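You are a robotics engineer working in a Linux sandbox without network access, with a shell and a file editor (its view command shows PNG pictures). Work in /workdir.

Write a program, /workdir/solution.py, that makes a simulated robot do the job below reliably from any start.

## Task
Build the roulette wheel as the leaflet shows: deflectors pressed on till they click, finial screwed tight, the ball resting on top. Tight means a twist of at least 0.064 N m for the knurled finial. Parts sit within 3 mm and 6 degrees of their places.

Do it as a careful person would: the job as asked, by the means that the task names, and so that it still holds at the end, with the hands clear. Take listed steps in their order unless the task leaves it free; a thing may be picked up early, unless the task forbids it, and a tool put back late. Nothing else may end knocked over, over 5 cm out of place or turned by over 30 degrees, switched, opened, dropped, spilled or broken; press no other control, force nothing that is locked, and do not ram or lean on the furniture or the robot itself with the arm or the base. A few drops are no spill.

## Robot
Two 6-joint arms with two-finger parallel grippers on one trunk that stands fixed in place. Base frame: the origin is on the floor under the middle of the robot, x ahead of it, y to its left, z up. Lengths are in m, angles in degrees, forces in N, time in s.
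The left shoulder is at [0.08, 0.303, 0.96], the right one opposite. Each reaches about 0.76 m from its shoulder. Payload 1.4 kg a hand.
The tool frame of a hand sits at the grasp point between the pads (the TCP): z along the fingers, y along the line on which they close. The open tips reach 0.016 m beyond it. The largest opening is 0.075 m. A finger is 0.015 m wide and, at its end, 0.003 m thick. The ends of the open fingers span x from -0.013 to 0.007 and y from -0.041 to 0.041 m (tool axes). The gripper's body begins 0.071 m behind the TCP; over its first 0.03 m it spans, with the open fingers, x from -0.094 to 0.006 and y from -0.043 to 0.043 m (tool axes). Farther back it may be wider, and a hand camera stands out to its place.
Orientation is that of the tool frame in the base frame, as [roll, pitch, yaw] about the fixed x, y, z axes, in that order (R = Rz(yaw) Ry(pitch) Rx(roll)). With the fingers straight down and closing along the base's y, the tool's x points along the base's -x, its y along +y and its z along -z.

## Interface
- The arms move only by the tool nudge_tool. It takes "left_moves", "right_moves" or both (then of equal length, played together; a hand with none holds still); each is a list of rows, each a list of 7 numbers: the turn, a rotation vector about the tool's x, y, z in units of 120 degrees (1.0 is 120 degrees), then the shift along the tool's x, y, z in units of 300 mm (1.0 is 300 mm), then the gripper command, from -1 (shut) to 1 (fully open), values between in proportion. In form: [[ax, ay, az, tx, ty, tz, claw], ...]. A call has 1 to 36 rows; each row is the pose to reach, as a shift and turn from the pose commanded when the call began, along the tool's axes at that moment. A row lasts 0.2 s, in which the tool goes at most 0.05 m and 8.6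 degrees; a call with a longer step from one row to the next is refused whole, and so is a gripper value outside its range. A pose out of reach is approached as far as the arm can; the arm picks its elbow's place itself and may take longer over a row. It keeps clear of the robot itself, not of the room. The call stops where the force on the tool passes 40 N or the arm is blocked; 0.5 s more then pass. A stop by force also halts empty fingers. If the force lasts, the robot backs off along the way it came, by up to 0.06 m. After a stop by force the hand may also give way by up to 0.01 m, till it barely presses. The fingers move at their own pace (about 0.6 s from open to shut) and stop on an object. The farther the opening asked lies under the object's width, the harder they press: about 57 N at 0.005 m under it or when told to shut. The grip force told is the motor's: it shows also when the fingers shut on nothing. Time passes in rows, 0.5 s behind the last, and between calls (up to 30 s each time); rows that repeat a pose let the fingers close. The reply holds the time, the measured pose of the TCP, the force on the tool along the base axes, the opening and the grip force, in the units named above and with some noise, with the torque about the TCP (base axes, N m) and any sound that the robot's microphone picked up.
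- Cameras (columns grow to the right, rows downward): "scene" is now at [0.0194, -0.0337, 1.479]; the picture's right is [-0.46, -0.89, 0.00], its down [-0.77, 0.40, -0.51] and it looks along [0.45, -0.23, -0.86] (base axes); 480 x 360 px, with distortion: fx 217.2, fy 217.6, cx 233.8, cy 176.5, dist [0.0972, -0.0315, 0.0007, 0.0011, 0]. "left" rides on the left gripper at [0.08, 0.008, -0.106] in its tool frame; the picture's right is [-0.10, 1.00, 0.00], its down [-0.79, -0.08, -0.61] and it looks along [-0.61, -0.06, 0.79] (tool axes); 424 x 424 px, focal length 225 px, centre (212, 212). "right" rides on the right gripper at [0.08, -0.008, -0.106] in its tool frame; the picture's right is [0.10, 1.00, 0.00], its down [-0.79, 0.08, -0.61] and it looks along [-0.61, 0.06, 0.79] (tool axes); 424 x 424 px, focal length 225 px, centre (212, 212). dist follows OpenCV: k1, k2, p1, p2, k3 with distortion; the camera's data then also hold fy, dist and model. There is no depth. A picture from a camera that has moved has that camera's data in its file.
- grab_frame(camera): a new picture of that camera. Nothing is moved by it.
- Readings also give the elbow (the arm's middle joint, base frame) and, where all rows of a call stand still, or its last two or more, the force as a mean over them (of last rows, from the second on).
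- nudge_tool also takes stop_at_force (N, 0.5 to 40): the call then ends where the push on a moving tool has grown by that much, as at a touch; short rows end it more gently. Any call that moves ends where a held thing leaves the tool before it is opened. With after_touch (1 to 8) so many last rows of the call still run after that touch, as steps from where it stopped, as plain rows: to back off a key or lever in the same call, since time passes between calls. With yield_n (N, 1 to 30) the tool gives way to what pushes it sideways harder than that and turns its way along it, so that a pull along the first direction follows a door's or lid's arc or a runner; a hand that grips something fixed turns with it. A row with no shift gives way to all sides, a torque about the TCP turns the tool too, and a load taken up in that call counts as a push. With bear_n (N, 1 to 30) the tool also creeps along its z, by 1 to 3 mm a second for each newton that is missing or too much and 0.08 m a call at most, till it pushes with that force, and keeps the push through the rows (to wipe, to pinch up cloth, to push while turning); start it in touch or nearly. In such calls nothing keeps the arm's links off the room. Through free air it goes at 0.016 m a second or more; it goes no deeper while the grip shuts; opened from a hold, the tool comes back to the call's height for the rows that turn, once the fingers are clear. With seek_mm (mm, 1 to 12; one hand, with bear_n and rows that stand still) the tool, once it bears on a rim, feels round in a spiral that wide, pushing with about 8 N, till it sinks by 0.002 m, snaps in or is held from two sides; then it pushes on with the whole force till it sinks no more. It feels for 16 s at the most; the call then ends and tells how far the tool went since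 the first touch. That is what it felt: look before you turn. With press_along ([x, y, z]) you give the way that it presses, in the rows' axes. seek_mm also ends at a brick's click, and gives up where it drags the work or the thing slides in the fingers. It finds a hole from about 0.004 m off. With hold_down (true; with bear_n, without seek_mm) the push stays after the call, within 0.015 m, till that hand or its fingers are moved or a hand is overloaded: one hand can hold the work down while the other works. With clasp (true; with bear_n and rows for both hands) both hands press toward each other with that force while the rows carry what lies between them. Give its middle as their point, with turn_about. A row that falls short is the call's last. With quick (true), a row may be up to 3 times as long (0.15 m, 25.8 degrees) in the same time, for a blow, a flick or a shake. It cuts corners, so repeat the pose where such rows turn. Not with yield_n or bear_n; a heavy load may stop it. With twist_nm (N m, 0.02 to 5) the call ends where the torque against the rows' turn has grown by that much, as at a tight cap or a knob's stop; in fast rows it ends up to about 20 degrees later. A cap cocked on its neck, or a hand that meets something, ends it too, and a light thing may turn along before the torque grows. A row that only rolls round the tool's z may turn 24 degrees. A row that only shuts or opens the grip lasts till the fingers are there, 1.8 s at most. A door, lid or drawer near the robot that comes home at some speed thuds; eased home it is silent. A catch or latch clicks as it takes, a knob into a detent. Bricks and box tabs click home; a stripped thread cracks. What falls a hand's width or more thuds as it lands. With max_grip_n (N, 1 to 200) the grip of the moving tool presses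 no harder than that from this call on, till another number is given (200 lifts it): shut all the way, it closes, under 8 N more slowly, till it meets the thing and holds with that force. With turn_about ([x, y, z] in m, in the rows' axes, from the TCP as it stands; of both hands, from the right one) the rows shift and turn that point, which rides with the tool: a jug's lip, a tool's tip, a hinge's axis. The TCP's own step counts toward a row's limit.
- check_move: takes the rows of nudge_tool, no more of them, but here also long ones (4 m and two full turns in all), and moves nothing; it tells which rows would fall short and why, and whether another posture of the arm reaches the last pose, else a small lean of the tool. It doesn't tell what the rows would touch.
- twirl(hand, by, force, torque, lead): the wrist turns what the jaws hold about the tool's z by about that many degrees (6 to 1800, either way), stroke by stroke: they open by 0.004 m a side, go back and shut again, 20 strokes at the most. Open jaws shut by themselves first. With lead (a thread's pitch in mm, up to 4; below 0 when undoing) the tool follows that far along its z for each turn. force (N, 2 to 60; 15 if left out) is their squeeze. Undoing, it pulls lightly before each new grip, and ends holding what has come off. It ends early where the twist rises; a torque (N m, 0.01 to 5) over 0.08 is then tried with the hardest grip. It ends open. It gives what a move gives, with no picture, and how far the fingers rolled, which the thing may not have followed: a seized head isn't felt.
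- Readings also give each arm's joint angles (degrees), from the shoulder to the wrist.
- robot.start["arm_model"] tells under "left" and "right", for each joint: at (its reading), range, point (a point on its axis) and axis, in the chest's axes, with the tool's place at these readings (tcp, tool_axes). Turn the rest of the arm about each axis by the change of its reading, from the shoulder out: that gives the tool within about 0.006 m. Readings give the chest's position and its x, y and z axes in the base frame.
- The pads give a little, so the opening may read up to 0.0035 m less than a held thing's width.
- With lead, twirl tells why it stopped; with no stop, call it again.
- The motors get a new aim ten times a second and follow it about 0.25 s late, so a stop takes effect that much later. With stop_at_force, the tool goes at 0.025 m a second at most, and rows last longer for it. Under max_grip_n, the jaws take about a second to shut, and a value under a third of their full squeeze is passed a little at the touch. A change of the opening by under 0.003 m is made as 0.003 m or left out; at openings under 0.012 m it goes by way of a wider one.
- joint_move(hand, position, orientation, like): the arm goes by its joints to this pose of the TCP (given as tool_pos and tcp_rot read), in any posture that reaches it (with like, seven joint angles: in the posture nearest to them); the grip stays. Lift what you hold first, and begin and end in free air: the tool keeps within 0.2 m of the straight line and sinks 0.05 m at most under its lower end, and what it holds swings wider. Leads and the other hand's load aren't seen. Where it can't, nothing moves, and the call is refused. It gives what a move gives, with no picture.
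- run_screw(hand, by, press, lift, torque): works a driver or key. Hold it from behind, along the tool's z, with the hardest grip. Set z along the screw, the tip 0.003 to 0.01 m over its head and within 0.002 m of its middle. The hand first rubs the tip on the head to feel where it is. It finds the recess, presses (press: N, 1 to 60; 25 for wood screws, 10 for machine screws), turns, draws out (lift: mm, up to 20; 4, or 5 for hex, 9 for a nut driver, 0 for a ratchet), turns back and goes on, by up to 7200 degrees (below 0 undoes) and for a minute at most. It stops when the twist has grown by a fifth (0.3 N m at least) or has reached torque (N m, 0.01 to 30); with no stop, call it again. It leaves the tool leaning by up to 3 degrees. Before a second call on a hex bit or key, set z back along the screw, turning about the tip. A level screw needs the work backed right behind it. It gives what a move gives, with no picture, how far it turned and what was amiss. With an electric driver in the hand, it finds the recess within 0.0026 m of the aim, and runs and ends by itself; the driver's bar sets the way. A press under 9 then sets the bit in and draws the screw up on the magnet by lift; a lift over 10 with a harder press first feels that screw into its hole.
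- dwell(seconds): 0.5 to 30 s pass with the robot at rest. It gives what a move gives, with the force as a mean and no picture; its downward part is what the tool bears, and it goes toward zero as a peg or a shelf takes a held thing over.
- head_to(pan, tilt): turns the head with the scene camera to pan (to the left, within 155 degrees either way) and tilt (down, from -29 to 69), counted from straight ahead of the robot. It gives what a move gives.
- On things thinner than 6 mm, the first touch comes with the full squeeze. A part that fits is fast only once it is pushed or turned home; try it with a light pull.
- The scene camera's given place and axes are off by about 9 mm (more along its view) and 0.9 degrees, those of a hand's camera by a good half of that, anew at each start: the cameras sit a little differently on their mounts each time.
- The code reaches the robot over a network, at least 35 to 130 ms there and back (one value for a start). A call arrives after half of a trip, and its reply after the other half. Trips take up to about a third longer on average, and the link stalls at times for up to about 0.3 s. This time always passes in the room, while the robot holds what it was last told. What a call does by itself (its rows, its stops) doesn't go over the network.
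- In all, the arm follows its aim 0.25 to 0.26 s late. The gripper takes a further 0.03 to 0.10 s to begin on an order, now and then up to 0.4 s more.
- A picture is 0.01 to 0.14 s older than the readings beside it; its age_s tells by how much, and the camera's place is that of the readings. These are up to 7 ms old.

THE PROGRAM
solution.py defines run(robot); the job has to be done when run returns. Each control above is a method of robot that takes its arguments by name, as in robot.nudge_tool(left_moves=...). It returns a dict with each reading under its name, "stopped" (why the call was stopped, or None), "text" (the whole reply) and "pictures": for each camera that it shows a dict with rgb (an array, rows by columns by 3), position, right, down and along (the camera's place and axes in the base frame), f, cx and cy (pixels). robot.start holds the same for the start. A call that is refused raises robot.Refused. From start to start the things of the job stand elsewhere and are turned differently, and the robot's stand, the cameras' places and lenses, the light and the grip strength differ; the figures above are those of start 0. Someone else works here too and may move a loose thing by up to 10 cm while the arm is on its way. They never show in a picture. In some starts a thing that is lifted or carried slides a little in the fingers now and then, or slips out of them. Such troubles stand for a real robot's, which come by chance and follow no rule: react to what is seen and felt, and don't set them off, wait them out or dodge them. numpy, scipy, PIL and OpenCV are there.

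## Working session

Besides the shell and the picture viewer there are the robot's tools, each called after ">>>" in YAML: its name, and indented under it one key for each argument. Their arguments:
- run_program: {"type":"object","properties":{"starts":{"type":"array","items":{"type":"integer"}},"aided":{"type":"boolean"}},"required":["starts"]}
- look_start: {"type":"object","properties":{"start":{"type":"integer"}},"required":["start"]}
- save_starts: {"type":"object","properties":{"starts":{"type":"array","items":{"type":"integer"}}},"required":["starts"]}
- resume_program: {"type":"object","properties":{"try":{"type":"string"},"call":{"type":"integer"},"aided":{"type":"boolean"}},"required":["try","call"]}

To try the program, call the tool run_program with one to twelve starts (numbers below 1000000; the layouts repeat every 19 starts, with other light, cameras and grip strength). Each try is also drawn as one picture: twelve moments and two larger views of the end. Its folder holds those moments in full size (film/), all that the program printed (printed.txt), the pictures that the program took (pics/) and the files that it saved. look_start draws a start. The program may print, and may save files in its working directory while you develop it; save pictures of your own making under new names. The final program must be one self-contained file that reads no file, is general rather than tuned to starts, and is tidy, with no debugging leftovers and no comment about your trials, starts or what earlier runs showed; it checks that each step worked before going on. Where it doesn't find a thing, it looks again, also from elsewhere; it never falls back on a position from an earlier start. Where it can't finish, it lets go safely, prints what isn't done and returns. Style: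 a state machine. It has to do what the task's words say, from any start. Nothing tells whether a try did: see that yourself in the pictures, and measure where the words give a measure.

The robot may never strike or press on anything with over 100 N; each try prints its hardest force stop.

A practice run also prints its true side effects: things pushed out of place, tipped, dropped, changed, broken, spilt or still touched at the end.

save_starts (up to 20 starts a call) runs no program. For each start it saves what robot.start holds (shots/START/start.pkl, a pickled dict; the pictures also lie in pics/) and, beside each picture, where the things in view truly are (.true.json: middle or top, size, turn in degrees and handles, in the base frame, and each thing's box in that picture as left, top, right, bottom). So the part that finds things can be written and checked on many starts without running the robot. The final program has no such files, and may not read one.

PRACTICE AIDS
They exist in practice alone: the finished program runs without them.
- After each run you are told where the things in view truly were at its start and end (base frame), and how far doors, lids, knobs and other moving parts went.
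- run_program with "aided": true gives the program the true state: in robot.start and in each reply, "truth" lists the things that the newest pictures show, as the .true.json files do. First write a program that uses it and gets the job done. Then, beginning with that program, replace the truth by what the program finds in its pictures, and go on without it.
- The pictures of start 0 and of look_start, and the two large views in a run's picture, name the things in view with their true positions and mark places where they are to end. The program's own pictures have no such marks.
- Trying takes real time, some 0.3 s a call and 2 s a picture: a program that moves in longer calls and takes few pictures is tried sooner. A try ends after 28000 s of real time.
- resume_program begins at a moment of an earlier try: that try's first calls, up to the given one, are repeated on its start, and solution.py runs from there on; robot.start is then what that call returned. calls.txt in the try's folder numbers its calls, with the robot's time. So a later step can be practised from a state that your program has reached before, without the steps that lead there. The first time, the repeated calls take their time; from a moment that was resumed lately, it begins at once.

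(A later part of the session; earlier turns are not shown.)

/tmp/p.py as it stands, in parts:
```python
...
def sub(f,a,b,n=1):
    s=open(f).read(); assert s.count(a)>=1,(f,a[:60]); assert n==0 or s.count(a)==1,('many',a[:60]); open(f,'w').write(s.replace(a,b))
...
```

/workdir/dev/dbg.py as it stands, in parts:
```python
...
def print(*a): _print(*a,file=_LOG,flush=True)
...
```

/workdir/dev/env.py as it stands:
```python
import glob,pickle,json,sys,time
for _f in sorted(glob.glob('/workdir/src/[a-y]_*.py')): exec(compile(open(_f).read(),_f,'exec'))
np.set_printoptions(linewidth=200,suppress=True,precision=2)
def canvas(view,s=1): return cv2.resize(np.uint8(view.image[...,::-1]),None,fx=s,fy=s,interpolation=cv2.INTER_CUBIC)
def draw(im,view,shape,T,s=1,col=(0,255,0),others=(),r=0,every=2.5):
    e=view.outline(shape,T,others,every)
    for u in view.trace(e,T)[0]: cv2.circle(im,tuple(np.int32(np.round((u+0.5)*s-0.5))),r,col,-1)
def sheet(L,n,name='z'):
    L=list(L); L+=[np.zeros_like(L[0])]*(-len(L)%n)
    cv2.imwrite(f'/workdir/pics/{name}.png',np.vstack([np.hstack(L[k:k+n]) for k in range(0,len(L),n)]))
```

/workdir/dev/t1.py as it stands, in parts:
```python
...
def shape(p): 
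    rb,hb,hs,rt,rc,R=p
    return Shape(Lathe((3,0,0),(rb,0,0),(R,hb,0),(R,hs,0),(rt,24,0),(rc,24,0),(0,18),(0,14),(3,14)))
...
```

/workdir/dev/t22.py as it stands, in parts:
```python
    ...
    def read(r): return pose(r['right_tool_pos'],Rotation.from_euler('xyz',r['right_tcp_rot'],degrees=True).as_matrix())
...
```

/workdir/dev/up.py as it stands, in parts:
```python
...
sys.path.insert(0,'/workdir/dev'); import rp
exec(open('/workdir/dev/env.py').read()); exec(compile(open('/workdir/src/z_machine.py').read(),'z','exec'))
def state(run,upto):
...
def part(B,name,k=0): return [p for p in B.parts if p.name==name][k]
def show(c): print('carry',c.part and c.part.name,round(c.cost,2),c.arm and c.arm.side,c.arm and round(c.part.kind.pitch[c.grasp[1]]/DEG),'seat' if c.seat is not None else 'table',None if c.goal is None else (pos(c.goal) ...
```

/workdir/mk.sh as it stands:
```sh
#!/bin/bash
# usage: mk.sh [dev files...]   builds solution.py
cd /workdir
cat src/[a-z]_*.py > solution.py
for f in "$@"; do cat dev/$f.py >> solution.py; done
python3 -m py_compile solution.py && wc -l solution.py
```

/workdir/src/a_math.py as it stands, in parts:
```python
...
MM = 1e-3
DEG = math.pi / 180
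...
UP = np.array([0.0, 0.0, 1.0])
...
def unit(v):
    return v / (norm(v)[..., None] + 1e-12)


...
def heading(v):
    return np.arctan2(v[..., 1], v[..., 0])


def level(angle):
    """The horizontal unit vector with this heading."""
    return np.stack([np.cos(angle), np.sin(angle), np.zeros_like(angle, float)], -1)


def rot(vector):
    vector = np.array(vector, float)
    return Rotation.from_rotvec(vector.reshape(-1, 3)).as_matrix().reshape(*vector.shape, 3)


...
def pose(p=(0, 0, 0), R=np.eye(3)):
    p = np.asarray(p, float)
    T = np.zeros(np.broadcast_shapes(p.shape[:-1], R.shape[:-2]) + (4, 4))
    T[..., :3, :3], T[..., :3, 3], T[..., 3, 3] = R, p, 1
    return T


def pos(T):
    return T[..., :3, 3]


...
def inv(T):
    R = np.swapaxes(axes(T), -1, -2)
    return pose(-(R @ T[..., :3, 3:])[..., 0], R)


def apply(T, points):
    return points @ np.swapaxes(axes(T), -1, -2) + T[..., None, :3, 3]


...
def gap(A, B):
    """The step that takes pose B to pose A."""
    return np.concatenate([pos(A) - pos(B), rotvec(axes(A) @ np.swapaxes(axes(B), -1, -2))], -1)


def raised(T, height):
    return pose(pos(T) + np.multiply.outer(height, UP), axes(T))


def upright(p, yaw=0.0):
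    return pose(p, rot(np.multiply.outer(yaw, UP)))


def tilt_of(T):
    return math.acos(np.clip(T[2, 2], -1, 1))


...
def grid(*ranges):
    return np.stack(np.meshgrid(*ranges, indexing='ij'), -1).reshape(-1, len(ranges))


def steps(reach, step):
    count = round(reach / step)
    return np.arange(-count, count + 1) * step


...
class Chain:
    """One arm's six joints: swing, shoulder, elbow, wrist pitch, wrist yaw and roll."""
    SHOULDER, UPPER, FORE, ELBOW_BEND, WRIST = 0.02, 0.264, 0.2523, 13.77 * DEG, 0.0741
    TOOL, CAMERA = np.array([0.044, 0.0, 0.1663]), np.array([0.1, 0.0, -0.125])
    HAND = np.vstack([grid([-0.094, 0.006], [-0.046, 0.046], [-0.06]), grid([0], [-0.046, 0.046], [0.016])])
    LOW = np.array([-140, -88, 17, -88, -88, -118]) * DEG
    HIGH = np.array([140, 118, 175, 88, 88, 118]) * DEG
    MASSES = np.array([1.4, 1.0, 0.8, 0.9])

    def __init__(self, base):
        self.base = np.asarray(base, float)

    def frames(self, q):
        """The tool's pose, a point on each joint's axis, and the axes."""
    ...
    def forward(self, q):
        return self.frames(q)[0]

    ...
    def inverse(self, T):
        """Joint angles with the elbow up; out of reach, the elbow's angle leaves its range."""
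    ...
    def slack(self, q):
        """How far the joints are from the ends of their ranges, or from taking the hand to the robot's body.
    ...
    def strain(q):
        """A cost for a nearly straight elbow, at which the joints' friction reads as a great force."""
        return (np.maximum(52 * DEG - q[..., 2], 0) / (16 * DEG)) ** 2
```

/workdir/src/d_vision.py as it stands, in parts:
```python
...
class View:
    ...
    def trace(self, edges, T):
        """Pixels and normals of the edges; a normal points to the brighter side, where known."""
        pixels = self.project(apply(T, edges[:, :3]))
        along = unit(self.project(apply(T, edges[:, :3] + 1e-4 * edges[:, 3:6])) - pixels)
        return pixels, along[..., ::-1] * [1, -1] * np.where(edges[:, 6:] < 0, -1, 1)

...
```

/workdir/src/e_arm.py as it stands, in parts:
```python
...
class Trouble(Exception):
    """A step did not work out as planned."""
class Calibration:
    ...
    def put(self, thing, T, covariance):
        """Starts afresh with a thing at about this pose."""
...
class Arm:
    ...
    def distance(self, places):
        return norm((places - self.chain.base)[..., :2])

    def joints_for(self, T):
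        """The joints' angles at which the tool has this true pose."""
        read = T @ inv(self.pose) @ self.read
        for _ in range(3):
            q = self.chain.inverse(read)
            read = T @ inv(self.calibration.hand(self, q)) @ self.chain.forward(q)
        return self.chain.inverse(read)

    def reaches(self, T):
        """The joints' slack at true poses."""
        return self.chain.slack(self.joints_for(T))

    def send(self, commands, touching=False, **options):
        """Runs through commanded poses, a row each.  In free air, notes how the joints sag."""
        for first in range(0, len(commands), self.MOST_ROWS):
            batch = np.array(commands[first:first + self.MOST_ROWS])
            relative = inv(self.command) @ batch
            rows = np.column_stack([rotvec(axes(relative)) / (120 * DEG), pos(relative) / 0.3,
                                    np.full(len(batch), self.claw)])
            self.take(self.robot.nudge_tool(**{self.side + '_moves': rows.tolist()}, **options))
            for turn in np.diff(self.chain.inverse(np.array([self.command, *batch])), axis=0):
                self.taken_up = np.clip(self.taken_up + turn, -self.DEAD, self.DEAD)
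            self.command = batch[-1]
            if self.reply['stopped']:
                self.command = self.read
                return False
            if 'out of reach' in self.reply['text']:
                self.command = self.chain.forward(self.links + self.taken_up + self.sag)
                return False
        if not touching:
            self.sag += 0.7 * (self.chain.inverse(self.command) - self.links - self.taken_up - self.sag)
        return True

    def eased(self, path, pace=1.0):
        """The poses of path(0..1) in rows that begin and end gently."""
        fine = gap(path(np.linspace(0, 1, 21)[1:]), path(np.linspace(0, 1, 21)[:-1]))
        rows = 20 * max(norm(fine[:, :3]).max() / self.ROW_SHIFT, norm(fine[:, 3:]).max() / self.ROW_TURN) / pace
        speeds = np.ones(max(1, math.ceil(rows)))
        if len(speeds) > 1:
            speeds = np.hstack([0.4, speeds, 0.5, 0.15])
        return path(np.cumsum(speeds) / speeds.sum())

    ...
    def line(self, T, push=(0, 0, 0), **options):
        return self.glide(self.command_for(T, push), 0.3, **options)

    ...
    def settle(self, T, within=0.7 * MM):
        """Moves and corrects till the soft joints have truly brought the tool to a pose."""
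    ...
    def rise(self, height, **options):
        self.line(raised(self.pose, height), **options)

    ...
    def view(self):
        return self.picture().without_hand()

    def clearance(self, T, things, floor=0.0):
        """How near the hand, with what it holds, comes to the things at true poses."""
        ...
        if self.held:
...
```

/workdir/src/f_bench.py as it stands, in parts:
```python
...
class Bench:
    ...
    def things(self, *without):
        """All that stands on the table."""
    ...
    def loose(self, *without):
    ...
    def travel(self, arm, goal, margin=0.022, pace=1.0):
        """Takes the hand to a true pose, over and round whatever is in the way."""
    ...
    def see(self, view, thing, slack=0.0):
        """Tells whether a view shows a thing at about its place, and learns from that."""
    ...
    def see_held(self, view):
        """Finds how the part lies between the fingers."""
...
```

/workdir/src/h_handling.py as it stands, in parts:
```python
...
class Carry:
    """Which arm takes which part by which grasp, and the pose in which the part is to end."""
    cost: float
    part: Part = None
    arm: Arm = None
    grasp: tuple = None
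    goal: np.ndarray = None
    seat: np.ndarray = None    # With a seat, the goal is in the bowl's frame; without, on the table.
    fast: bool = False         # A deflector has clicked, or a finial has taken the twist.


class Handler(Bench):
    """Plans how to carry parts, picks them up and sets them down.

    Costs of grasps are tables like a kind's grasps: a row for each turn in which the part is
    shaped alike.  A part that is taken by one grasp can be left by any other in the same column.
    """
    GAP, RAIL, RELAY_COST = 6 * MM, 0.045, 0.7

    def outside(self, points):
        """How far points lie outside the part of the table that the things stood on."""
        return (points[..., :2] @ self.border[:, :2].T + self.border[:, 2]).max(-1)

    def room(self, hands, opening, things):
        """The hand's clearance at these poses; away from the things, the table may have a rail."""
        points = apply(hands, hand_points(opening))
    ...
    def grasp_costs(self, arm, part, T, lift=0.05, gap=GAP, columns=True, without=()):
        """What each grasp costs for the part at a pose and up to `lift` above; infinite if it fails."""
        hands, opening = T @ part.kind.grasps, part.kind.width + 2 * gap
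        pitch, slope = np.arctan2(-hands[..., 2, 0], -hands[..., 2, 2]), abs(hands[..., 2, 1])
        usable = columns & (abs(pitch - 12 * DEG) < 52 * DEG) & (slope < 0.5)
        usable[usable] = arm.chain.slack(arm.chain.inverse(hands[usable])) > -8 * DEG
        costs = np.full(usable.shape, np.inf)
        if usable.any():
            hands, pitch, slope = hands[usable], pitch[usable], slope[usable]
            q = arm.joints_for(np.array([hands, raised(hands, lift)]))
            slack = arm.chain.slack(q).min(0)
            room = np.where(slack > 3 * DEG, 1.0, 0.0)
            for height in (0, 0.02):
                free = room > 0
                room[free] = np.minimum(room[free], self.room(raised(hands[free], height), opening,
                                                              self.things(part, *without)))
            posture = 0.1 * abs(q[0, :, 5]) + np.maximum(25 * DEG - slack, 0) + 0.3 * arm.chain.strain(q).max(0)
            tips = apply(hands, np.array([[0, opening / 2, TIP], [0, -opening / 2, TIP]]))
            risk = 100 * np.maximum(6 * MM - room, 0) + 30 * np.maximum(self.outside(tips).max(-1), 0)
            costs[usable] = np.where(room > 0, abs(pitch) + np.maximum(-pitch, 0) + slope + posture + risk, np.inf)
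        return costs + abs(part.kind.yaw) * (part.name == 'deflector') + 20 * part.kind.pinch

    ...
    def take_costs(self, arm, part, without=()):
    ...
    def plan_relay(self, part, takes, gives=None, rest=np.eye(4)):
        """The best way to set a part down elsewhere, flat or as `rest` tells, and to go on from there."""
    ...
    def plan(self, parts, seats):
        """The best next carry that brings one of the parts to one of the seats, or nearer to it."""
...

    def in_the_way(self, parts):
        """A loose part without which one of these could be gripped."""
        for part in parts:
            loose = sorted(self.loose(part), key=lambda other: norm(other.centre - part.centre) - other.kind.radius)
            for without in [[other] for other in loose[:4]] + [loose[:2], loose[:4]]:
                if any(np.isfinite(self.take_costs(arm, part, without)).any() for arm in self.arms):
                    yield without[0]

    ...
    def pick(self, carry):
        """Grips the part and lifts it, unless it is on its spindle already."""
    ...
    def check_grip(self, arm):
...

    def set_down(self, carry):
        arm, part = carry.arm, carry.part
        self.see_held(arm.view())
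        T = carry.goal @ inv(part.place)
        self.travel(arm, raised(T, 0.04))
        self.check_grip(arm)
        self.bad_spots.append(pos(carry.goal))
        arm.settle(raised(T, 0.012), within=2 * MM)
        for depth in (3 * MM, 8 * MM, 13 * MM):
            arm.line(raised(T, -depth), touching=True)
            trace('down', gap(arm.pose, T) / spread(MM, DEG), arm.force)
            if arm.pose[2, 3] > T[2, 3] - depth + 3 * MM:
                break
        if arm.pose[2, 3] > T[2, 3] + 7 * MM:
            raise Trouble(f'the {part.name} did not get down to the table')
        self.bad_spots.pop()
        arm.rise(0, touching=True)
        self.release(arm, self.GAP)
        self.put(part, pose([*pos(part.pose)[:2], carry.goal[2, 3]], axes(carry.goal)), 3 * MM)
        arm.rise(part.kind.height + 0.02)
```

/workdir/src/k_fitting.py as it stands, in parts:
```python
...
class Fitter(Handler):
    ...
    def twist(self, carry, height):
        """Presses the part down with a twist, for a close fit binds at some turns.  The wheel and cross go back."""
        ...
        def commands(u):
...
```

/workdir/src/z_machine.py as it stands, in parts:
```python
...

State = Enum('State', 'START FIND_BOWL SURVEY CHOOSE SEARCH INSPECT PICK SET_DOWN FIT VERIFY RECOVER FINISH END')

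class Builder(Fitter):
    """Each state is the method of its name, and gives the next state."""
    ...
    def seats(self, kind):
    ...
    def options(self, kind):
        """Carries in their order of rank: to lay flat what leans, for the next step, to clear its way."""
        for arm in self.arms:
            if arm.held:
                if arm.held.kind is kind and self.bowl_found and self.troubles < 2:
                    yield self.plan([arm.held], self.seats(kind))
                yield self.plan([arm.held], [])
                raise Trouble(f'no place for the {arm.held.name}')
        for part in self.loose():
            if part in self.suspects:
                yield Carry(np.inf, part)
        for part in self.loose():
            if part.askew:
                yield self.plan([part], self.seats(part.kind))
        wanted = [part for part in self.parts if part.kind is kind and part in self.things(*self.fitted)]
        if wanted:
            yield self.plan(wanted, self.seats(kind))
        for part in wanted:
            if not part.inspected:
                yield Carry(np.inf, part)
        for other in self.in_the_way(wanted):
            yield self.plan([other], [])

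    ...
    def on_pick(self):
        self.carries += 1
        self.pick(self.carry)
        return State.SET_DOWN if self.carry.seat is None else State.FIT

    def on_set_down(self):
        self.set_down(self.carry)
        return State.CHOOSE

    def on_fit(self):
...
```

```bash
cd /workdir; mkdir -p dev/bak/s047 && cp src/*.py dev/bak/s047/; cat dev/p.py; cat > /tmp/e1.py <<'E'
exec(open('dev/p.py').read())
sub('src/a_math.py','LOW = np.array([-140, -88, 17, -88, -88, -118]) * DEG','LOW = np.array([-140, -88, 22, -88, -88, -118]) * DEG')
sub('src/a_math.py','''        return (np.maximum(52 * DEG - q[..., 2], 0) / (16 * DEG)) ** 2''','''        return (np.maximum(52 * DEG - np.maximum(q[..., 2], 25 * DEG), 0) / (14 * DEG)) ** 3

    def bent(self, T):
        """Poses, drawn in where the elbow would be so straight that it gives way."""
        q = self.inverse(T)
        q[:, 2] = np.maximum(q[:, 2], self.ELBOW_BEND)
        return self.forward(q + np.outer(np.maximum(25 * DEG - q[:, 2], 0), [0, -0.49, 1, -0.51, 0, 0]))''')
sub('src/e_arm.py','batch = np.array(commands[first:first + self.MOST_ROWS])','batch = self.chain.bent(np.array(commands[first:first + self.MOST_ROWS]))')
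sub('src/e_arm.py','''        """The poses of path(0..1) in rows that begin and end gently."""
        fine = gap(path(np.linspace(0, 1, 21)[1:]), path(np.linspace(0, 1, 21)[:-1]))
''','''        """The poses of path(0..1) in rows that begin and end gently, and are short for a stretched arm."""
        poses = path(np.linspace(0, 1, 21))
        fine, strain = gap(poses[1:], poses[:-1]), self.chain.strain(self.chain.inverse(poses)).max()
        pace = min(pace, 1 / (1 + 0.6 * strain))
''')
sub('src/h_handling.py','> -8 * DEG','> -13 * DEG')
sub('src/h_handling.py','''    fast: bool = False         # A deflector has clicked, or a finial has taken the twist.
''','''    towed: Part = None         # What the part is to draw nearer on its way.
    fast: bool = False         # A deflector has clicked, or a finial has taken the twist.
''')
sub('src/h_handling.py','''    def in_the_way(self, parts):''','''    def plan_tow(self, wheel):
        """A carry that has the cone draw a far wheel nearer and go back, or else takes it to the arm for that."""
        arm = min(self.arms, key=lambda arm: arm.distance(wheel.centre))
        cone = next((part for part in self.loose() if part.name == 'cone' and not part.askew), None)
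        if cone is None or arm.distance(wheel.centre) < self.FAR:
            return Carry(np.inf)
        takes = {other: self.take_costs(other, cone) for other in self.arms}
        steep = np.where(abs(cone.kind.pitch) < 32 * DEG, 0 * cone.kind.angles[:, None], np.inf)
        costs = takes[arm] + steep
        if np.isfinite(costs).any():
            return Carry(costs.min(), cone, arm, np.unravel_index(costs.argmin(), costs.shape), cone.pose, towed=wheel)
        return self.plan_relay(cone, takes, {other: steep + 20 * (other is not arm) for other in self.arms})

    def hooks(self, arm, wheel):
        """Ways to hook the rim of the held cone behind the wheel's hub: the cost, the hand's pose and the pull."""
        cone, hub, others = arm.held, pos(wheel.pose), self.things(wheel)
        tilts = pose(R=rot(np.outer(np.arange(60, 96, 7) * DEG, [0, -1, 0]))) @ pose([cone.kind.radius, 0, 0])
        for way, length in grid(heading(hub - arm.chain.base) + steps(40, 10) * DEG, [0.025, 0.04, 0.055, 0.07]):
            shifts = pose(np.outer(np.linspace(0, -length, 5), level(way)))
            if clearance(apply(shifts[2:] @ wheel.pose, wheel.shape.points), others).min() < 8 * MM:
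                continue
            cones = upright(hub + 0.024 * (UP + level(way)), way) @ tilts[:, None] @ cone.kind.turns
            hands = cones.reshape(-1, 4, 4) @ inv(cone.place)
            hands = hands[arm.reaches(np.array([hands, raised(hands, 0.04), shifts[-1] @ hands])).min(0) > 8 * DEG]
            onward = min(self.grasp_costs(arm, wheel, shifts[-1] @ wheel.pose).min(), 20 - length)
            for hand, q in zip(hands, arm.joints_for(hands)):
                if self.room(shifts @ hand, arm.opening, self.things()).min() > 0.01:
                    yield onward + 0.3 * (arm.chain.strain(q) + abs(q[5])), hand, pos(shifts[-1]) - 8 * MM * level(way)

    def in_the_way(self, parts):''')
sub('src/h_handling.py','GAP, RAIL, RELAY_COST = 6 * MM, 0.045, 0.7','GAP, RAIL, FAR, RELAY_COST = 6 * MM, 0.045, 0.72, 0.7')
sub('src/h_handling.py','''    def set_down(self, carry):''','''    def tow(self, arm, wheel):
        """Draws the wheel nearer with the cone in the hand."""
        self.see_held(arm.view())
        _, hook, pull = min(self.hooks(arm, wheel), key=lambda way: way[0], default=(0, None, None))
        if hook is None:
            raise Trouble('no room to draw the wheel nearer')
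        hook = pose(-pos(wheel.pose)) @ hook
        trace('hook', _, arm.joints_for(pose(pos(wheel.pose)) @ hook) / DEG, pull / MM)
        self.travel(arm, pose(pos(wheel.pose) + 0.04 * UP) @ hook)
        for height in (0.02, 0):
            self.check_grip(arm)
            self.see(arm.view(), wheel, 0.1)
            arm.settle(pose(pos(wheel.pose) + height * UP) @ hook, 2 * MM)
        arm.line(pose(pull) @ arm.pose, touching=True)
        self.put(wheel, pose(pull - 8 * MM * unit(pull)) @ wheel.pose, 0.01)
        arm.rise(0.04)

    def set_down(self, carry):''')
sub('src/z_machine.py',"State = Enum('State', 'START FIND_BOWL SURVEY CHOOSE SEARCH INSPECT PICK SET_DOWN FIT VERIFY RECOVER FINISH END')","State = Enum('State', 'START FIND_BOWL SURVEY CHOOSE SEARCH INSPECT PICK TOW SET_DOWN FIT VERIFY RECOVER FINISH END')")
sub('src/z_machine.py','''        if wanted:
            yield self.plan(wanted, self.seats(kind))
''','''        if wanted and kind.name == 'wheel' and self.troubles < 3:
            yield self.plan_tow(wanted[0])
        if wanted:
            yield self.plan(wanted, self.seats(kind))
''')
sub('src/z_machine.py','''        self.pick(self.carry)
        return State.SET_DOWN if self.carry.seat is None else State.FIT
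''','''        self.pick(self.carry)
        return State.TOW if self.carry.towed else State.SET_DOWN if self.carry.seat is None else State.FIT

    def on_tow(self):
        self.tow(self.carry.arm, self.carry.towed)
        return State.SET_DOWN
''')
E
python3 /tmp/e1.py; ./mk.sh dbg; python3 dev/names.py
cat > dev/t_tow.py <<'E'
exec(open('/workdir/dev/up.py').read())
B=state('057_start2',77); arm=B.arms[0]; w=part(B,'wheel')
for p in B.parts:
    if p.name in('spacer','bearing','deflector'): p.place=None
t=time.time(); c=B.plan_tow(w); show(c); print(time.time()-t)
cone=c.part; cone.carrier=arm; arm.held=cone; cone.place=inv(cone.kind.grasps[c.grasp]); arm.opening=0.034
t=time.time(); H=sorted(B.hooks(arm,w),key=lambda h:h[0]); print(len(H),time.time()-t)
for cost,hand,pull in H[:400:40]: print(round(cost,2),arm.joints_for(hand)/DEG,pull/MM,round(tilt_of(hand@cone.place)/DEG),arm.distance(pos(w.pose)+pull-8*MM*unit(pull)))
E
OMP_NUM_THREADS=1 timeout 550 python3 dev/t_tow.py
```

```text
import re
def sub(f,a,b,n=1):
    s=open(f).read(); assert s.count(a)>=1,(f,a[:60]); assert n==0 or s.count(a)==1,('many',a[:60]); open(f,'w').write(s.replace(a,b))
def between(f,a,b,new):
    s=open(f).read(); i=s.index(a); j=s.index(b,i+1) if b else len(s); open(f,'w').write(s[:i]+new+s[j:])
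2394 solution.py
carry cone 0.16 right 5 table (array([0.32, 0.11, 0.74]), 0)
0.47594285011291504
35 1.2857177257537842
1.71 [ 14.53  85.    41.86 -22.3  -17.31  87.72] [-47.93  -2.63  -0.  ] 74 0.7103375584265084
```

```bash
cd /workdir; sed -i 's/H\[:400:40\]/H[::3]/' dev/t_tow.py; cat >> dev/t_tow.py <<'E'
hub=pos(w.pose); radial=heading(hub-arm.chain.base)
for a in range(-40,41,10):
    way=radial+a*DEG
    print(a,[round(float(clearance(apply(pose(-L*level(way))@w.pose,w.shape.points)[None],B.things(w))[0])*1e3) for L in (0.025,0.04,0.055,0.07)],[round(B.grasp_costs(arm,w,pose(-L*level(way))@w.pose).min(),1) for L in (0.025,0.04,0.055,0.07)])
for a in (-20,-10,0):
  way=radial+a*DEG
  for tilt in range(60,96,7):
    cones=upright(hub+0.024*(UP+level(way)),way)@pose(R=rot([0,-tilt*DEG,0]))@pose([0.049,0,0])@cone.kind.turns
    hands=cones@inv(cone.place); q=arm.joints_for(hands); ok=arm.chain.slack(q)>-5*DEG
    print(a,tilt,[(int(x[5]/DEG),int(x[2]/DEG),int(r*1e3)) for x,r in zip(q[ok],B.room(hands[ok],0.034,B.things()))][::2])
E
OMP_NUM_THREADS=1 timeout 550 python3 dev/t_tow.py
```

```text
carry cone 0.16 right 5 table (array([0.32, 0.11, 0.74]), 0)
0.37486791610717773
35 1.0668859481811523
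1.71 [ 14.53  85.    41.86 -22.3  -17.31  87.72] [-47.93  -2.63  -0.  ] 74 0.7103375584265084
1.99 [ 17.02  85.65  45.62 -36.75  -0.64 -64.75] [-32.14  -7.5   -0.  ] 81 0.7246959078924906
2.16 [ 14.82  86.71  47.27 -35.7  -17.86  96.71] [-32.95  -1.81  -0.  ] 81 0.7250887098735223
2.21 [ 14.53  85.    41.86 -22.3  -17.31  87.72] [-32.95  -1.81  -0.  ] 74 0.7250887098735223
2.22 [ 11.49  86.66  45.06 -34.67  25.19 -88.74] [-27.63 -18.04  -0.  ] 81 0.7262539285172716
2.27 [ 11.51  87.12  45.   -34.05  25.17 -99.16] [-27.63 -18.04  -0.  ] 81 0.7262539285172716
2.31 [  14.59   85.22   42.1   -21.91   11.96 -108.12] [-30.35 -12.97  -0.  ] 74 0.7250887098735221
2.33 [  11.46   87.72   44.62  -33.28   25.07 -109.59] [-27.63 -18.04  -0.  ] 81 0.7262539285172716
2.36 [ 17.29  86.32  38.03 -21.16  -0.17 -84.31] [-32.14  -7.5   -0.  ] 74 0.7246959078924906
2.48 [ 11.84  86.07  37.37 -19.6   24.19 -81.17] [-27.63 -18.04  -0.  ] 74 0.7262539285172716
2.53 [  9.    91.73  36.57 -30.43   7.57  92.15] [-30.35 -12.97  -0.  ] 81 0.7250887098735221
2.81 [  8.73  90.8   35.73 -28.08  37.76 -91.38] [-24.08 -22.56  -0.  ] 81 0.7281525727781158
-40 [30, 22, 10, 1] [np.float64(2.1), np.float64(1.5), np.float64(1.2), np.float64(1.1)]
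-30 [28, 20, 10, 2] [np.float64(1.8), np.float64(1.4), np.float64(1.0), np.float64(1.0)]
-20 [25, 15, 7, 2] [np.float64(1.7), np.float64(1.2), np.float64(1.0), np.float64(0.9)]
-10 [23, 11, 2, 3] [np.float64(1.6), np.float64(1.1), np.float64(1.0), np.float64(0.9)]
0 [21, 8, 1, 8] [np.float64(1.6), np.float64(1.1), np.float64(1.0), np.float64(0.9)]
10 [20, 7, 1, 12] [np.float64(1.6), np.float64(1.1), np.float64(1.0), np.float64(0.9)]
20 [20, 7, 1, 12] [np.float64(1.7), np.float64(1.2), np.float64(1.0), np.float64(0.9)]
30 [21, 8, 1, 9] [np.float64(1.9), np.float64(1.4), np.float64(1.0), np.float64(0.9)]
40 [22, 11, 2, 3] [np.float64(2.2), np.float64(1.4), np.float64(1.1), np.float64(1.0)]
-20 60 []
-20 67 [(115, 17, 12)]
-20 74 [(112, 38, 12), (91, 38, 12), (71, 37, -3), (50, 33, -9), (29, 28, -10)]
-20 81 [(120, 42, 0), (99, 44, 7), (78, 44, -6), (57, 43, -10), (37, 41, -10), (16, 38, -139), (-3, 34, -174), (-22, 27, -139)]
-20 88 [(117, 40, -72), (96, 43, -6), (75, 45, -11), (54, 45, -11), (33, 44, -166), (13, 41, -333), (-6, 38, -369), (-26, 32, -333), (-45, 25, -166)]
-20 95 [(113, 30, -212), (92, 36, -22), (72, 39, -21), (51, 40, -144), (30, 40, -367), (10, 38, -528), (-10, 34, -563), (-29, 28, -528)]
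-10 60 []
-10 67 [(119, 29, 12), (99, 26, 12), (78, 21, 12)]
-10 74 [(-71, 24, 12), (-90, 25, 9), (-110, 27, 9), (118, 42, 7), (97, 42, 12), (77, 41, 6), (57, 39, -9), (37, 37, -13), (17, 35, -4), (-2, 31, -2), (-22, 28, -2), (-41, 26, -4), (-61, 24, 12)]
-10 81 [(-72, 36, 12), (-92, 35, 3), (-112, 35, -7), (117, 46, -1), (96, 47, 11), (76, 47, -7), (55, 47, -17), (35, 46, -17), (15, 45, -139), (-4, 43, -174), (-24, 41, -139), (-43, 39, -3), (-63, 37, 5)]
-10 88 [(-74, 38, -1), (-94, 36, -7), (-114, 34, -17), (105, 45, -2), (85, 47, -6), (64, 48, -19), (44, 49, -67), (24, 48, -264), (4, 47, -369), (-15, 46, -369), (-35, 44, -264), (-55, 41, -67)]
-10 95 [(-76, 33, -15), (-96, 28, -21), (-116, 22, -114), (104, 39, -114), (83, 42, -19), (63, 45, -22), (42, 46, -268), (22, 46, -459), (2, 46, -563), (-17, 44, -563), (-37, 41, -459), (-57, 38, -268)]
0 60 []
0 67 [(-114, 21, 12), (103, 23, 12)]
0 74 [(-74, 37, 12), (-94, 38, 8), (-114, 39, 12), (104, 40, 12), (84, 39, 12), (64, 38, -4), (44, 37, -10), (24, 36, -3), (4, 35, -2), (-15, 35, -2), (-34, 36, 0), (-54, 36, 12)]
0 81 [(-74, 45, 12), (-94, 45, 3), (-114, 44, 4), (104, 44, 10), (84, 45, 4), (64, 45, -12), (44, 45, -16), (24, 46, -72), (4, 46, -174), (-15, 46, -174), (-34, 46, -72), (-54, 45, 1)]
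0 88 [(-75, 47, 1), (-95, 45, -8), (-115, 44, -2), (104, 44, -1), (84, 45, -7), (64, 47, -21), (44, 48, -67), (24, 49, -264), (4, 49, -369), (-15, 49, -369), (-35, 49, -264), (-55, 48, -67)]
0 95 [(-75, 43, -10), (-95, 40, -8), (-115, 37, -114), (104, 37, -114), (84, 40, -19), (64, 43, -23), (44, 45, -268), (24, 47, -459), (4, 48, -563), (-15, 48, -563), (-35, 47, -459), (-55, 45, -268)]
```

```bash
cd /workdir; cat > dev/only_wheel.py <<'E'

_i0=Builder.__init__
def _i1(self,robot):
    _i0(self,robot); self.todo=[s for s in self.todo if s[0].name in ('spacer','bearing','wheel','cone')]
Builder.__init__=_i1
E
./mk.sh dbg only_wheel
```

```text
2399 solution.py
```

>>> run_program:
  starts: [2,13]
  aided: true

```text
start 2: the program ran to its end; ended at 626 s after 338 calls; force stops 0; side effects: none; picture: runs/060_start2/film.png
truly, at the start (base frame, m): roulette bowl middle [0.535, 0.002, 0.797], turned -45.0 degrees; white spacer middle [0.703, -0.256, 0.741], turned 141.0 degrees; ball bearing middle [0.602, -0.245, 0.74], turned 100.0 degrees; numbered wheel middle [0.789, -0.128, 0.752], turned -52.0 degrees; wooden cone middle [0.316, 0.107, 0.749], turned -19.0 degrees; brass turret middle [0.508, 0.237, 0.747], turned -134.0 degrees; cross handle middle [0.447, 0.208, 0.74], turned -48.0 degrees; red collar middle [0.393, 0.105, 0.738], turned -134.0 degrees; roulette ball middle [0.672, -0.194, 0.753], turned -46.0 degrees; knurled finial middle [0.272, 0.349, 0.747], turned -32.0 degrees; diamond deflector middle [0.389, 0.294, 0.74], turned 169.0 degrees; diamond deflector middle [0.406, 0.15, 0.74], turned 99.0 degrees; diamond deflector middle [0.287, 0.235, 0.74], turned -167.0 degrees; diamond deflector middle [0.353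, 0.249, 0.74], turned 111.0 degrees; roulette leaflet middle [0.68, 0.302, 0.868], turned -47.0 degrees
truly, at the end (base frame, m): roulette bowl middle [0.535, 0.002, 0.797], turned -45.0 degrees; numbered wheel middle [0.535, 0.003, 0.782], turned -44.0 degrees; wooden cone middle [0.536, 0.003, 0.789], turned -65.0 degrees; brass turret middle [0.508, 0.237, 0.747], turned -134.0 degrees; cross handle middle [0.447, 0.208, 0.74], turned -48.0 degrees; red collar middle [0.393, 0.105, 0.738], turned -134.0 degrees; knurled finial middle [0.272, 0.349, 0.747], turned -32.0 degrees; diamond deflector middle [0.406, 0.15, 0.74], turned 99.0 degrees; diamond deflector middle [0.353, 0.249, 0.74], turned 111.0 degrees
left [] cpu 88

start 13: the program ran to its end; ended at 433 s after 224 calls; force stops 0; side effects: rw cone is still touched; picture: runs/060_start13/film.png
truly, at the start (base frame, m): roulette bowl middle [0.554, -0.002, 0.797], turned -45.0 degrees; white spacer middle [0.663, -0.283, 0.741], turned 37.0 degrees; ball bearing middle [0.678, -0.218, 0.74], turned 46.0 degrees; numbered wheel middle [0.772, -0.138, 0.752], turned -45.0 degrees; wooden cone middle [0.339, 0.088, 0.749], turned -36.0 degrees; brass turret middle [0.283, 0.238, 0.747], turned -116.0 degrees; cross handle middle [0.452, 0.195, 0.74], turned 24.0 degrees; red collar middle [0.418, 0.337, 0.738], turned 91.0 degrees; knurled finial middle [0.516, 0.244, 0.747], turned -133.0 degrees; diamond deflector middle [0.478, 0.359, 0.74], turned 92.0 degrees; diamond deflector middle [0.351, 0.257, 0.74], turned 126.0 degrees; diamond deflector middle [0.393, 0.275, 0.74], turned 142.0 degrees; diamond deflector middle [0.308, 0.29, 0.74], turned 68.0 degrees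; card case middle [0.247, 0.817, 0.77], turned -25.0 degrees
truly, at the end (base frame, m): roulette bowl middle [0.554, -0.002, 0.797], turned -45.0 degrees; white spacer middle [0.553, -0.002, 0.749], turned 62.0 degrees; ball bearing middle [0.554, -0.002, 0.76], turned 60.0 degrees; numbered wheel middle [0.746, -0.145, 0.752], turned -46.0 degrees; wooden cone middle [0.181, -0.47, 1.05], turned -141.0 degrees; brass turret middle [0.283, 0.238, 0.747], turned -116.0 degrees; cross handle middle [0.452, 0.195, 0.74], turned 24.0 degrees; red collar middle [0.418, 0.337, 0.738], turned 91.0 degrees; knurled finial middle [0.516, 0.244, 0.747], turned -133.0 degrees; diamond deflector middle [0.351, 0.257, 0.74], turned 126.0 degrees; diamond deflector middle [0.393, 0.275, 0.74], turned 142.0 degrees; diamond deflector middle [0.308, 0.29, 0.74], turned 68.0 degrees
left ['wheel', 'cone'] cpu 75
```

```bash
cd /workdir; python3 dev/sm.py 060; n=$(grep -n "STATE TOW" runs/060_start13/log.txt | head -1 | cut -d: -f1); tail -n +$((n-6)) runs/060_start13/log.txt | sed -E 's/ +/ /g' | cut -c1-150 | head -60; echo; n=$(grep -n "STATE TOW" runs/060_start2/log.txt | head -1 | cut -d: -f1); tail -n +$n runs/060_start2/log.txt | sed -E 's/ +/ /g' | cut -c1-150 | head -48
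```

```text
060_start2 FIND#4 SURV#14 spac/r37x1 bear/r29x2 (cone/r5) whee/r57x1 cone/r29x1 <The wheel is built.>
060_start13 FIND#4 SURV#14 spac/r33x1 bear/r33x1 (cone/r5) <SET_DOWN: the cone did not get down to the table> <CHOOSE: no place for the cone> <CHOOSE: no place for the cone> <CHOOSE: no place for the cone> <CHOOSE: no place for the cone> <CHOOSE: no place for the cone> <CHOOSE: no place for the cone> <CHOOSE: no place for the cone> <CHOOSE: no place for the cone> <Not done: wheel, cone>
see cone 1.23 227 1.91 [ 0.04 -0.31 -0.21 0.12 0.37 -0.03] #187
settled [-0.24 -0.59 -0.28 -0.22 -0.02 0.04] #188
see cone 1.17 234 1.24 [ 0.01 -0.38 0.04 -0.03 -0.25 -0.01] #189
settled [-0.54 -0.29 0.86 -0.14 0.12 -0.05] #193
see cone 1.16 236 2.07 [-0.33 0.73 0.58 0.03 -0.01 0.05] #194
gripped 34.70 52.10 [-2.87 0.56 -0.36 -0.05 -0.55 -0.11] #195
STATE TOW 2 359.20 cpu 60 #196
held 1.12 186 [ 0.82 0.08 0.22 -0.05 -0.19 0.06] #197
hook 1.16 [ 14.8 79.08 50.5 -28.61 1.37 -42.25] [-46.82 -10.59 -0. ] #197
see wheel 0.91 156 2.51 [ 0.51 0.01 -1.08 0. -0.18 0.03] #201
nudged wheel #203
see wheel 0.65 218 1.15 [-1.6 -1.93 0.82 -0.21 0.28 -0.01] #203
STATE SET_DOWN 2 385.50 cpu 71 #206
held 0.52 183 [-0.52 0.15 -0.01 -0.16 0.66 0.18] #207
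down [ 0.5 2.49 7.2 0.64 -0.37 0.06] [0.3 1.1 3.4] #213
SET_DOWN: the cone did not get down to the table
STATE RECOVER 2 402.30 cpu 75 #213
STATE CHOOSE 2 406.30 cpu 75 #214
CHOOSE: no place for the cone
STATE RECOVER 2 406.30 cpu 75 #214
STATE CHOOSE 2 407.10 cpu 75 #215
CHOOSE: no place for the cone
STATE RECOVER 2 407.10 cpu 75 #215
STATE CHOOSE 2 407.90 cpu 75 #216
CHOOSE: no place for the cone
STATE RECOVER 2 407.90 cpu 75 #216
STATE CHOOSE 2 408.60 cpu 75 #217
CHOOSE: no place for the cone
STATE RECOVER 2 408.60 cpu 75 #217
STATE CHOOSE 2 409.40 cpu 75 #218
CHOOSE: no place for the cone
STATE RECOVER 2 409.40 cpu 75 #218
STATE CHOOSE 2 410.20 cpu 75 #219
CHOOSE: no place for the cone
STATE RECOVER 2 410.20 cpu 75 #219
STATE CHOOSE 2 411.00 cpu 75 #220
CHOOSE: no place for the cone
STATE RECOVER 2 411.00 cpu 75 #220
STATE CHOOSE 2 411.80 cpu 75 #221
CHOOSE: no place for the cone
STATE RECOVER 2 411.80 cpu 75 #221
STATE FINISH 2 411.80 cpu 75 #221
Not done: wheel, cone

STATE TOW 2 413.40 cpu 66 #207
held 1.17 187 [ 0.48 -0.07 0.12 -0.34 0.06 0.41] #208
hook 1.74 [ 14.49 84.89 41.33 -21.37 -17.28 87.49] [-47.92 -2.74 -0. ] #208
see wheel 0.99 199 10.03 [-1.35 -1.9 -0.05 -0.61 -0.21 -0.07] #212
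see wheel 0.87 228 2.95 [-0.14 -0.47 0.32 -0.2 -0.22 -0.03] #214
STATE SET_DOWN 2 436.50 cpu 71 #218
held 1.17 187 [ 0.25 0.12 0.03 -0.46 -0.4 0.54] #219
down [-0.29 -0.79 0.49 -0.29 0.16 0.09] [-0.7 0.9 2.2] #225
STATE CHOOSE 2 461.70 cpu 75 #228
carry wheel 7.25 right 57.00 seat [0. 0. 0.03] #228
STATE INSPECT 2 461.70 cpu 76 #228
see wheel 0.74 287 1.17 [ 5.98 -1.28 -0.5 -0.09 -0.19 0. ] #231
see ball 1.53 24 0.20 [-1.26 0.27 0.78 -0.03 -0.11 0.02] #231
STATE CHOOSE 2 469.50 cpu 78 #231
carry wheel 7.50 right 57.00 seat [0. 0. 0.03] #231
STATE PICK 2 469.50 cpu 78 #231
see wheel 0.81 220 2.19 [-0.2 -0.55 0.23 0.01 -0.29 -0.03] #234
settled [-0.37 0.15 -0.89 -0.1 0.34 0.33] #235
see wheel 0.71 297 6.55 [ 0.97 0.69 0.02 -0.15 0.26 0.05] #236
settled [-0.01 -0.05 -1.44 0.17 0.07 -0.01] #238
see wheel 0.71 291 3.66 [ 0.28 -0.47 1.08 -0.12 0.04 -0.03] #239
settled [-0.62 -0.06 0.17 -0.16 0.15 -0.22] #241
see wheel 0.69 287 3.35 [-0.62 0.54 -0.71 -0.03 0.16 0.05] #242
gripped 21.60 57.20 [ 0.51 0.62 0.68 -0.6 -0.1 -0.25] #243
STATE FIT 2 485.30 cpu 80 #244
held 0.72 284 [-0.6 -0.13 0.33 -0. -1.02 0.01] #248
see bowl 1.13 74 1.64 [ 1.55 -0.58 0.62 -0.02 -0.06 -0.15] #248
aligned 106.00 [-0.03 -0.26 1.47 0.21 -0.29 0.28] #249
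held 0.68 286 [-0.65 -0.41 0.54 0. -1.13 -0.09] #250
see bowl 1.08 79 0.82 [-0.27 0.34 0.25 0.04 0.02 -0.02] #250
held 0.67 284 [-0.7 -0.22 0.47 0. -1.16 -0.07] #259
see bowl 0.92 68 0.66 [-0.42 -0.13 0.05 -0.06 -0.02 0.04] #259
dab 0 [-1.77 -1.04 86.72] [-0. 0. 0.] [ 1.2 0.3 -1.7] #259
rests [-1.77 -1.04 86.72] #259
held 0.68 285 [-0.58 -0.04 0.3 0. -1.02 -0.1 ] #260
see bowl 0.90 68 0.84 [-0.11 -0.12 0.32 0.03 -0.03 -0.02] #260
wriggle 76.00 [ 1.33 0.74 80.89] [-2.3 -0.9 0.1] #268
lower 65.89 [ 2.66 1.65 80.52] [-1.8 -1.7 2.5] None #269
lower 86.00 [ 4.99 1.67 88.31] [-2.5 -1.7 -1.9] None #271
lower 86.00 [-1.43 1.18 91.31] [ 2.8 2.6 -2.1] None #272
lower 86.00 [ 1.18 4.12 87.93] [-2.2 -2.3 -2.1] None #273
lower 86.00 [ 0.05 -1.82 88.13] [ 1.3 0.9 -2.2] None #274
centre [1.2 1.29 0. ] #274
wriggle 76.00 [-0.22 -0.13 75.95] [-1.2 -1.3 -1.7] #280
lower 60.95 [ 0.23 -0.48 60.99] [ 1.1 -0.4 -1.1] None #281
lower 45.99 [ 0.3 -0.64 48.32] [-0.1 -0.1 -1. ] None #282
lower 33.32 [ 0.1 -1.07 34.12] [ 0.5 -0.2 -0.7] None #283
lower 19.12 [ 0.39 -1.12 21.22] [ 2.1 0.9 -2.5] None #284
```

```bash
cd /workdir; cat dev/ov.py | head -30; python3 dev/ov.py 060_start13 212 197 201 203 207
```

```text
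"""ov.py run size call[:name][@] ... : overlay sheet; red prior, green found; size>0 zooms on the thing (half width px)"""
exec(open('/workdir/dev/env.py').read())
import os
r=sys.argv[1]; d=sorted(glob.glob(f'/workdir/runs/*_start{r}'))[-1] if r.isdigit() else f'/workdir/runs/{r}'
start,log,marks=pickle.load(open(d+'/log.pkl','rb'))
if os.path.exists(d+'/marks.pkl'): marks=pickle.load(open(d+'/marks.pkl','rb'))
half=int(sys.argv[2]); L=[]; S=400
for a in sys.argv[3:]:
    bare=a.endswith('@'); a=a.rstrip('@'); n,_,name=a.partition(':'); n=int(n)
    while log[n-1][0]!='grab_frame': n-=1
    p=list(log[n-1][2]['pictures'].values())[0]; M=[m for m in marks or [] if m[0]==n and name in m[1]]
    c=np.array([212.,212]); h=212
    if half:
        h=half; c=np.array([218.,180])
        if M:
            v=View(p['rgb'],M[0][2],p['f'],(p['cx']-.5,p['cy']-.5)); sh=BOWL if M[0][1]=='bowl' else KINDS[M[0][1]].shape
            if M[0][1]!='bowl': c=v.project(apply(M[0][4],sh.centre[None]))[0]
    s=S/2/h; A=np.array([[-s,0,S/2+s*c[0]],[0,-s,S/2+s*c[1]]])
    im=cv2.warpAffine(np.uint8(255*(p['rgb'][...,::-1]/255)**0.8),A,(S,S),flags=cv2.INTER_CUBIC)
    for m in [] if bare else M:
        v=View(p['rgb'],m[2],p['f'],(p['cx']-.5,p['cy']-.5)); sh=BOWL if m[1]=='bowl' else KINDS[m[1]].shape
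        for T,col in ((m[3],(0,0,255)),(m[4],(0,255,0))):
            for u in v.trace(v.outline(sh,T),T)[0]@A[:,:2].T+A[:,2]: cv2.circle(im,tuple(np.int32(np.round(u))),1 if s>2 else 0,col,-1)
    cv2.putText(im,f'{n} '+' '.join(f'{m[1][:4]}{m[5]:.2f}' for m in M),(3,15),0,0.5,(0,255,255)); L.append(im)
sheet(L,min(4,len(L)))
```

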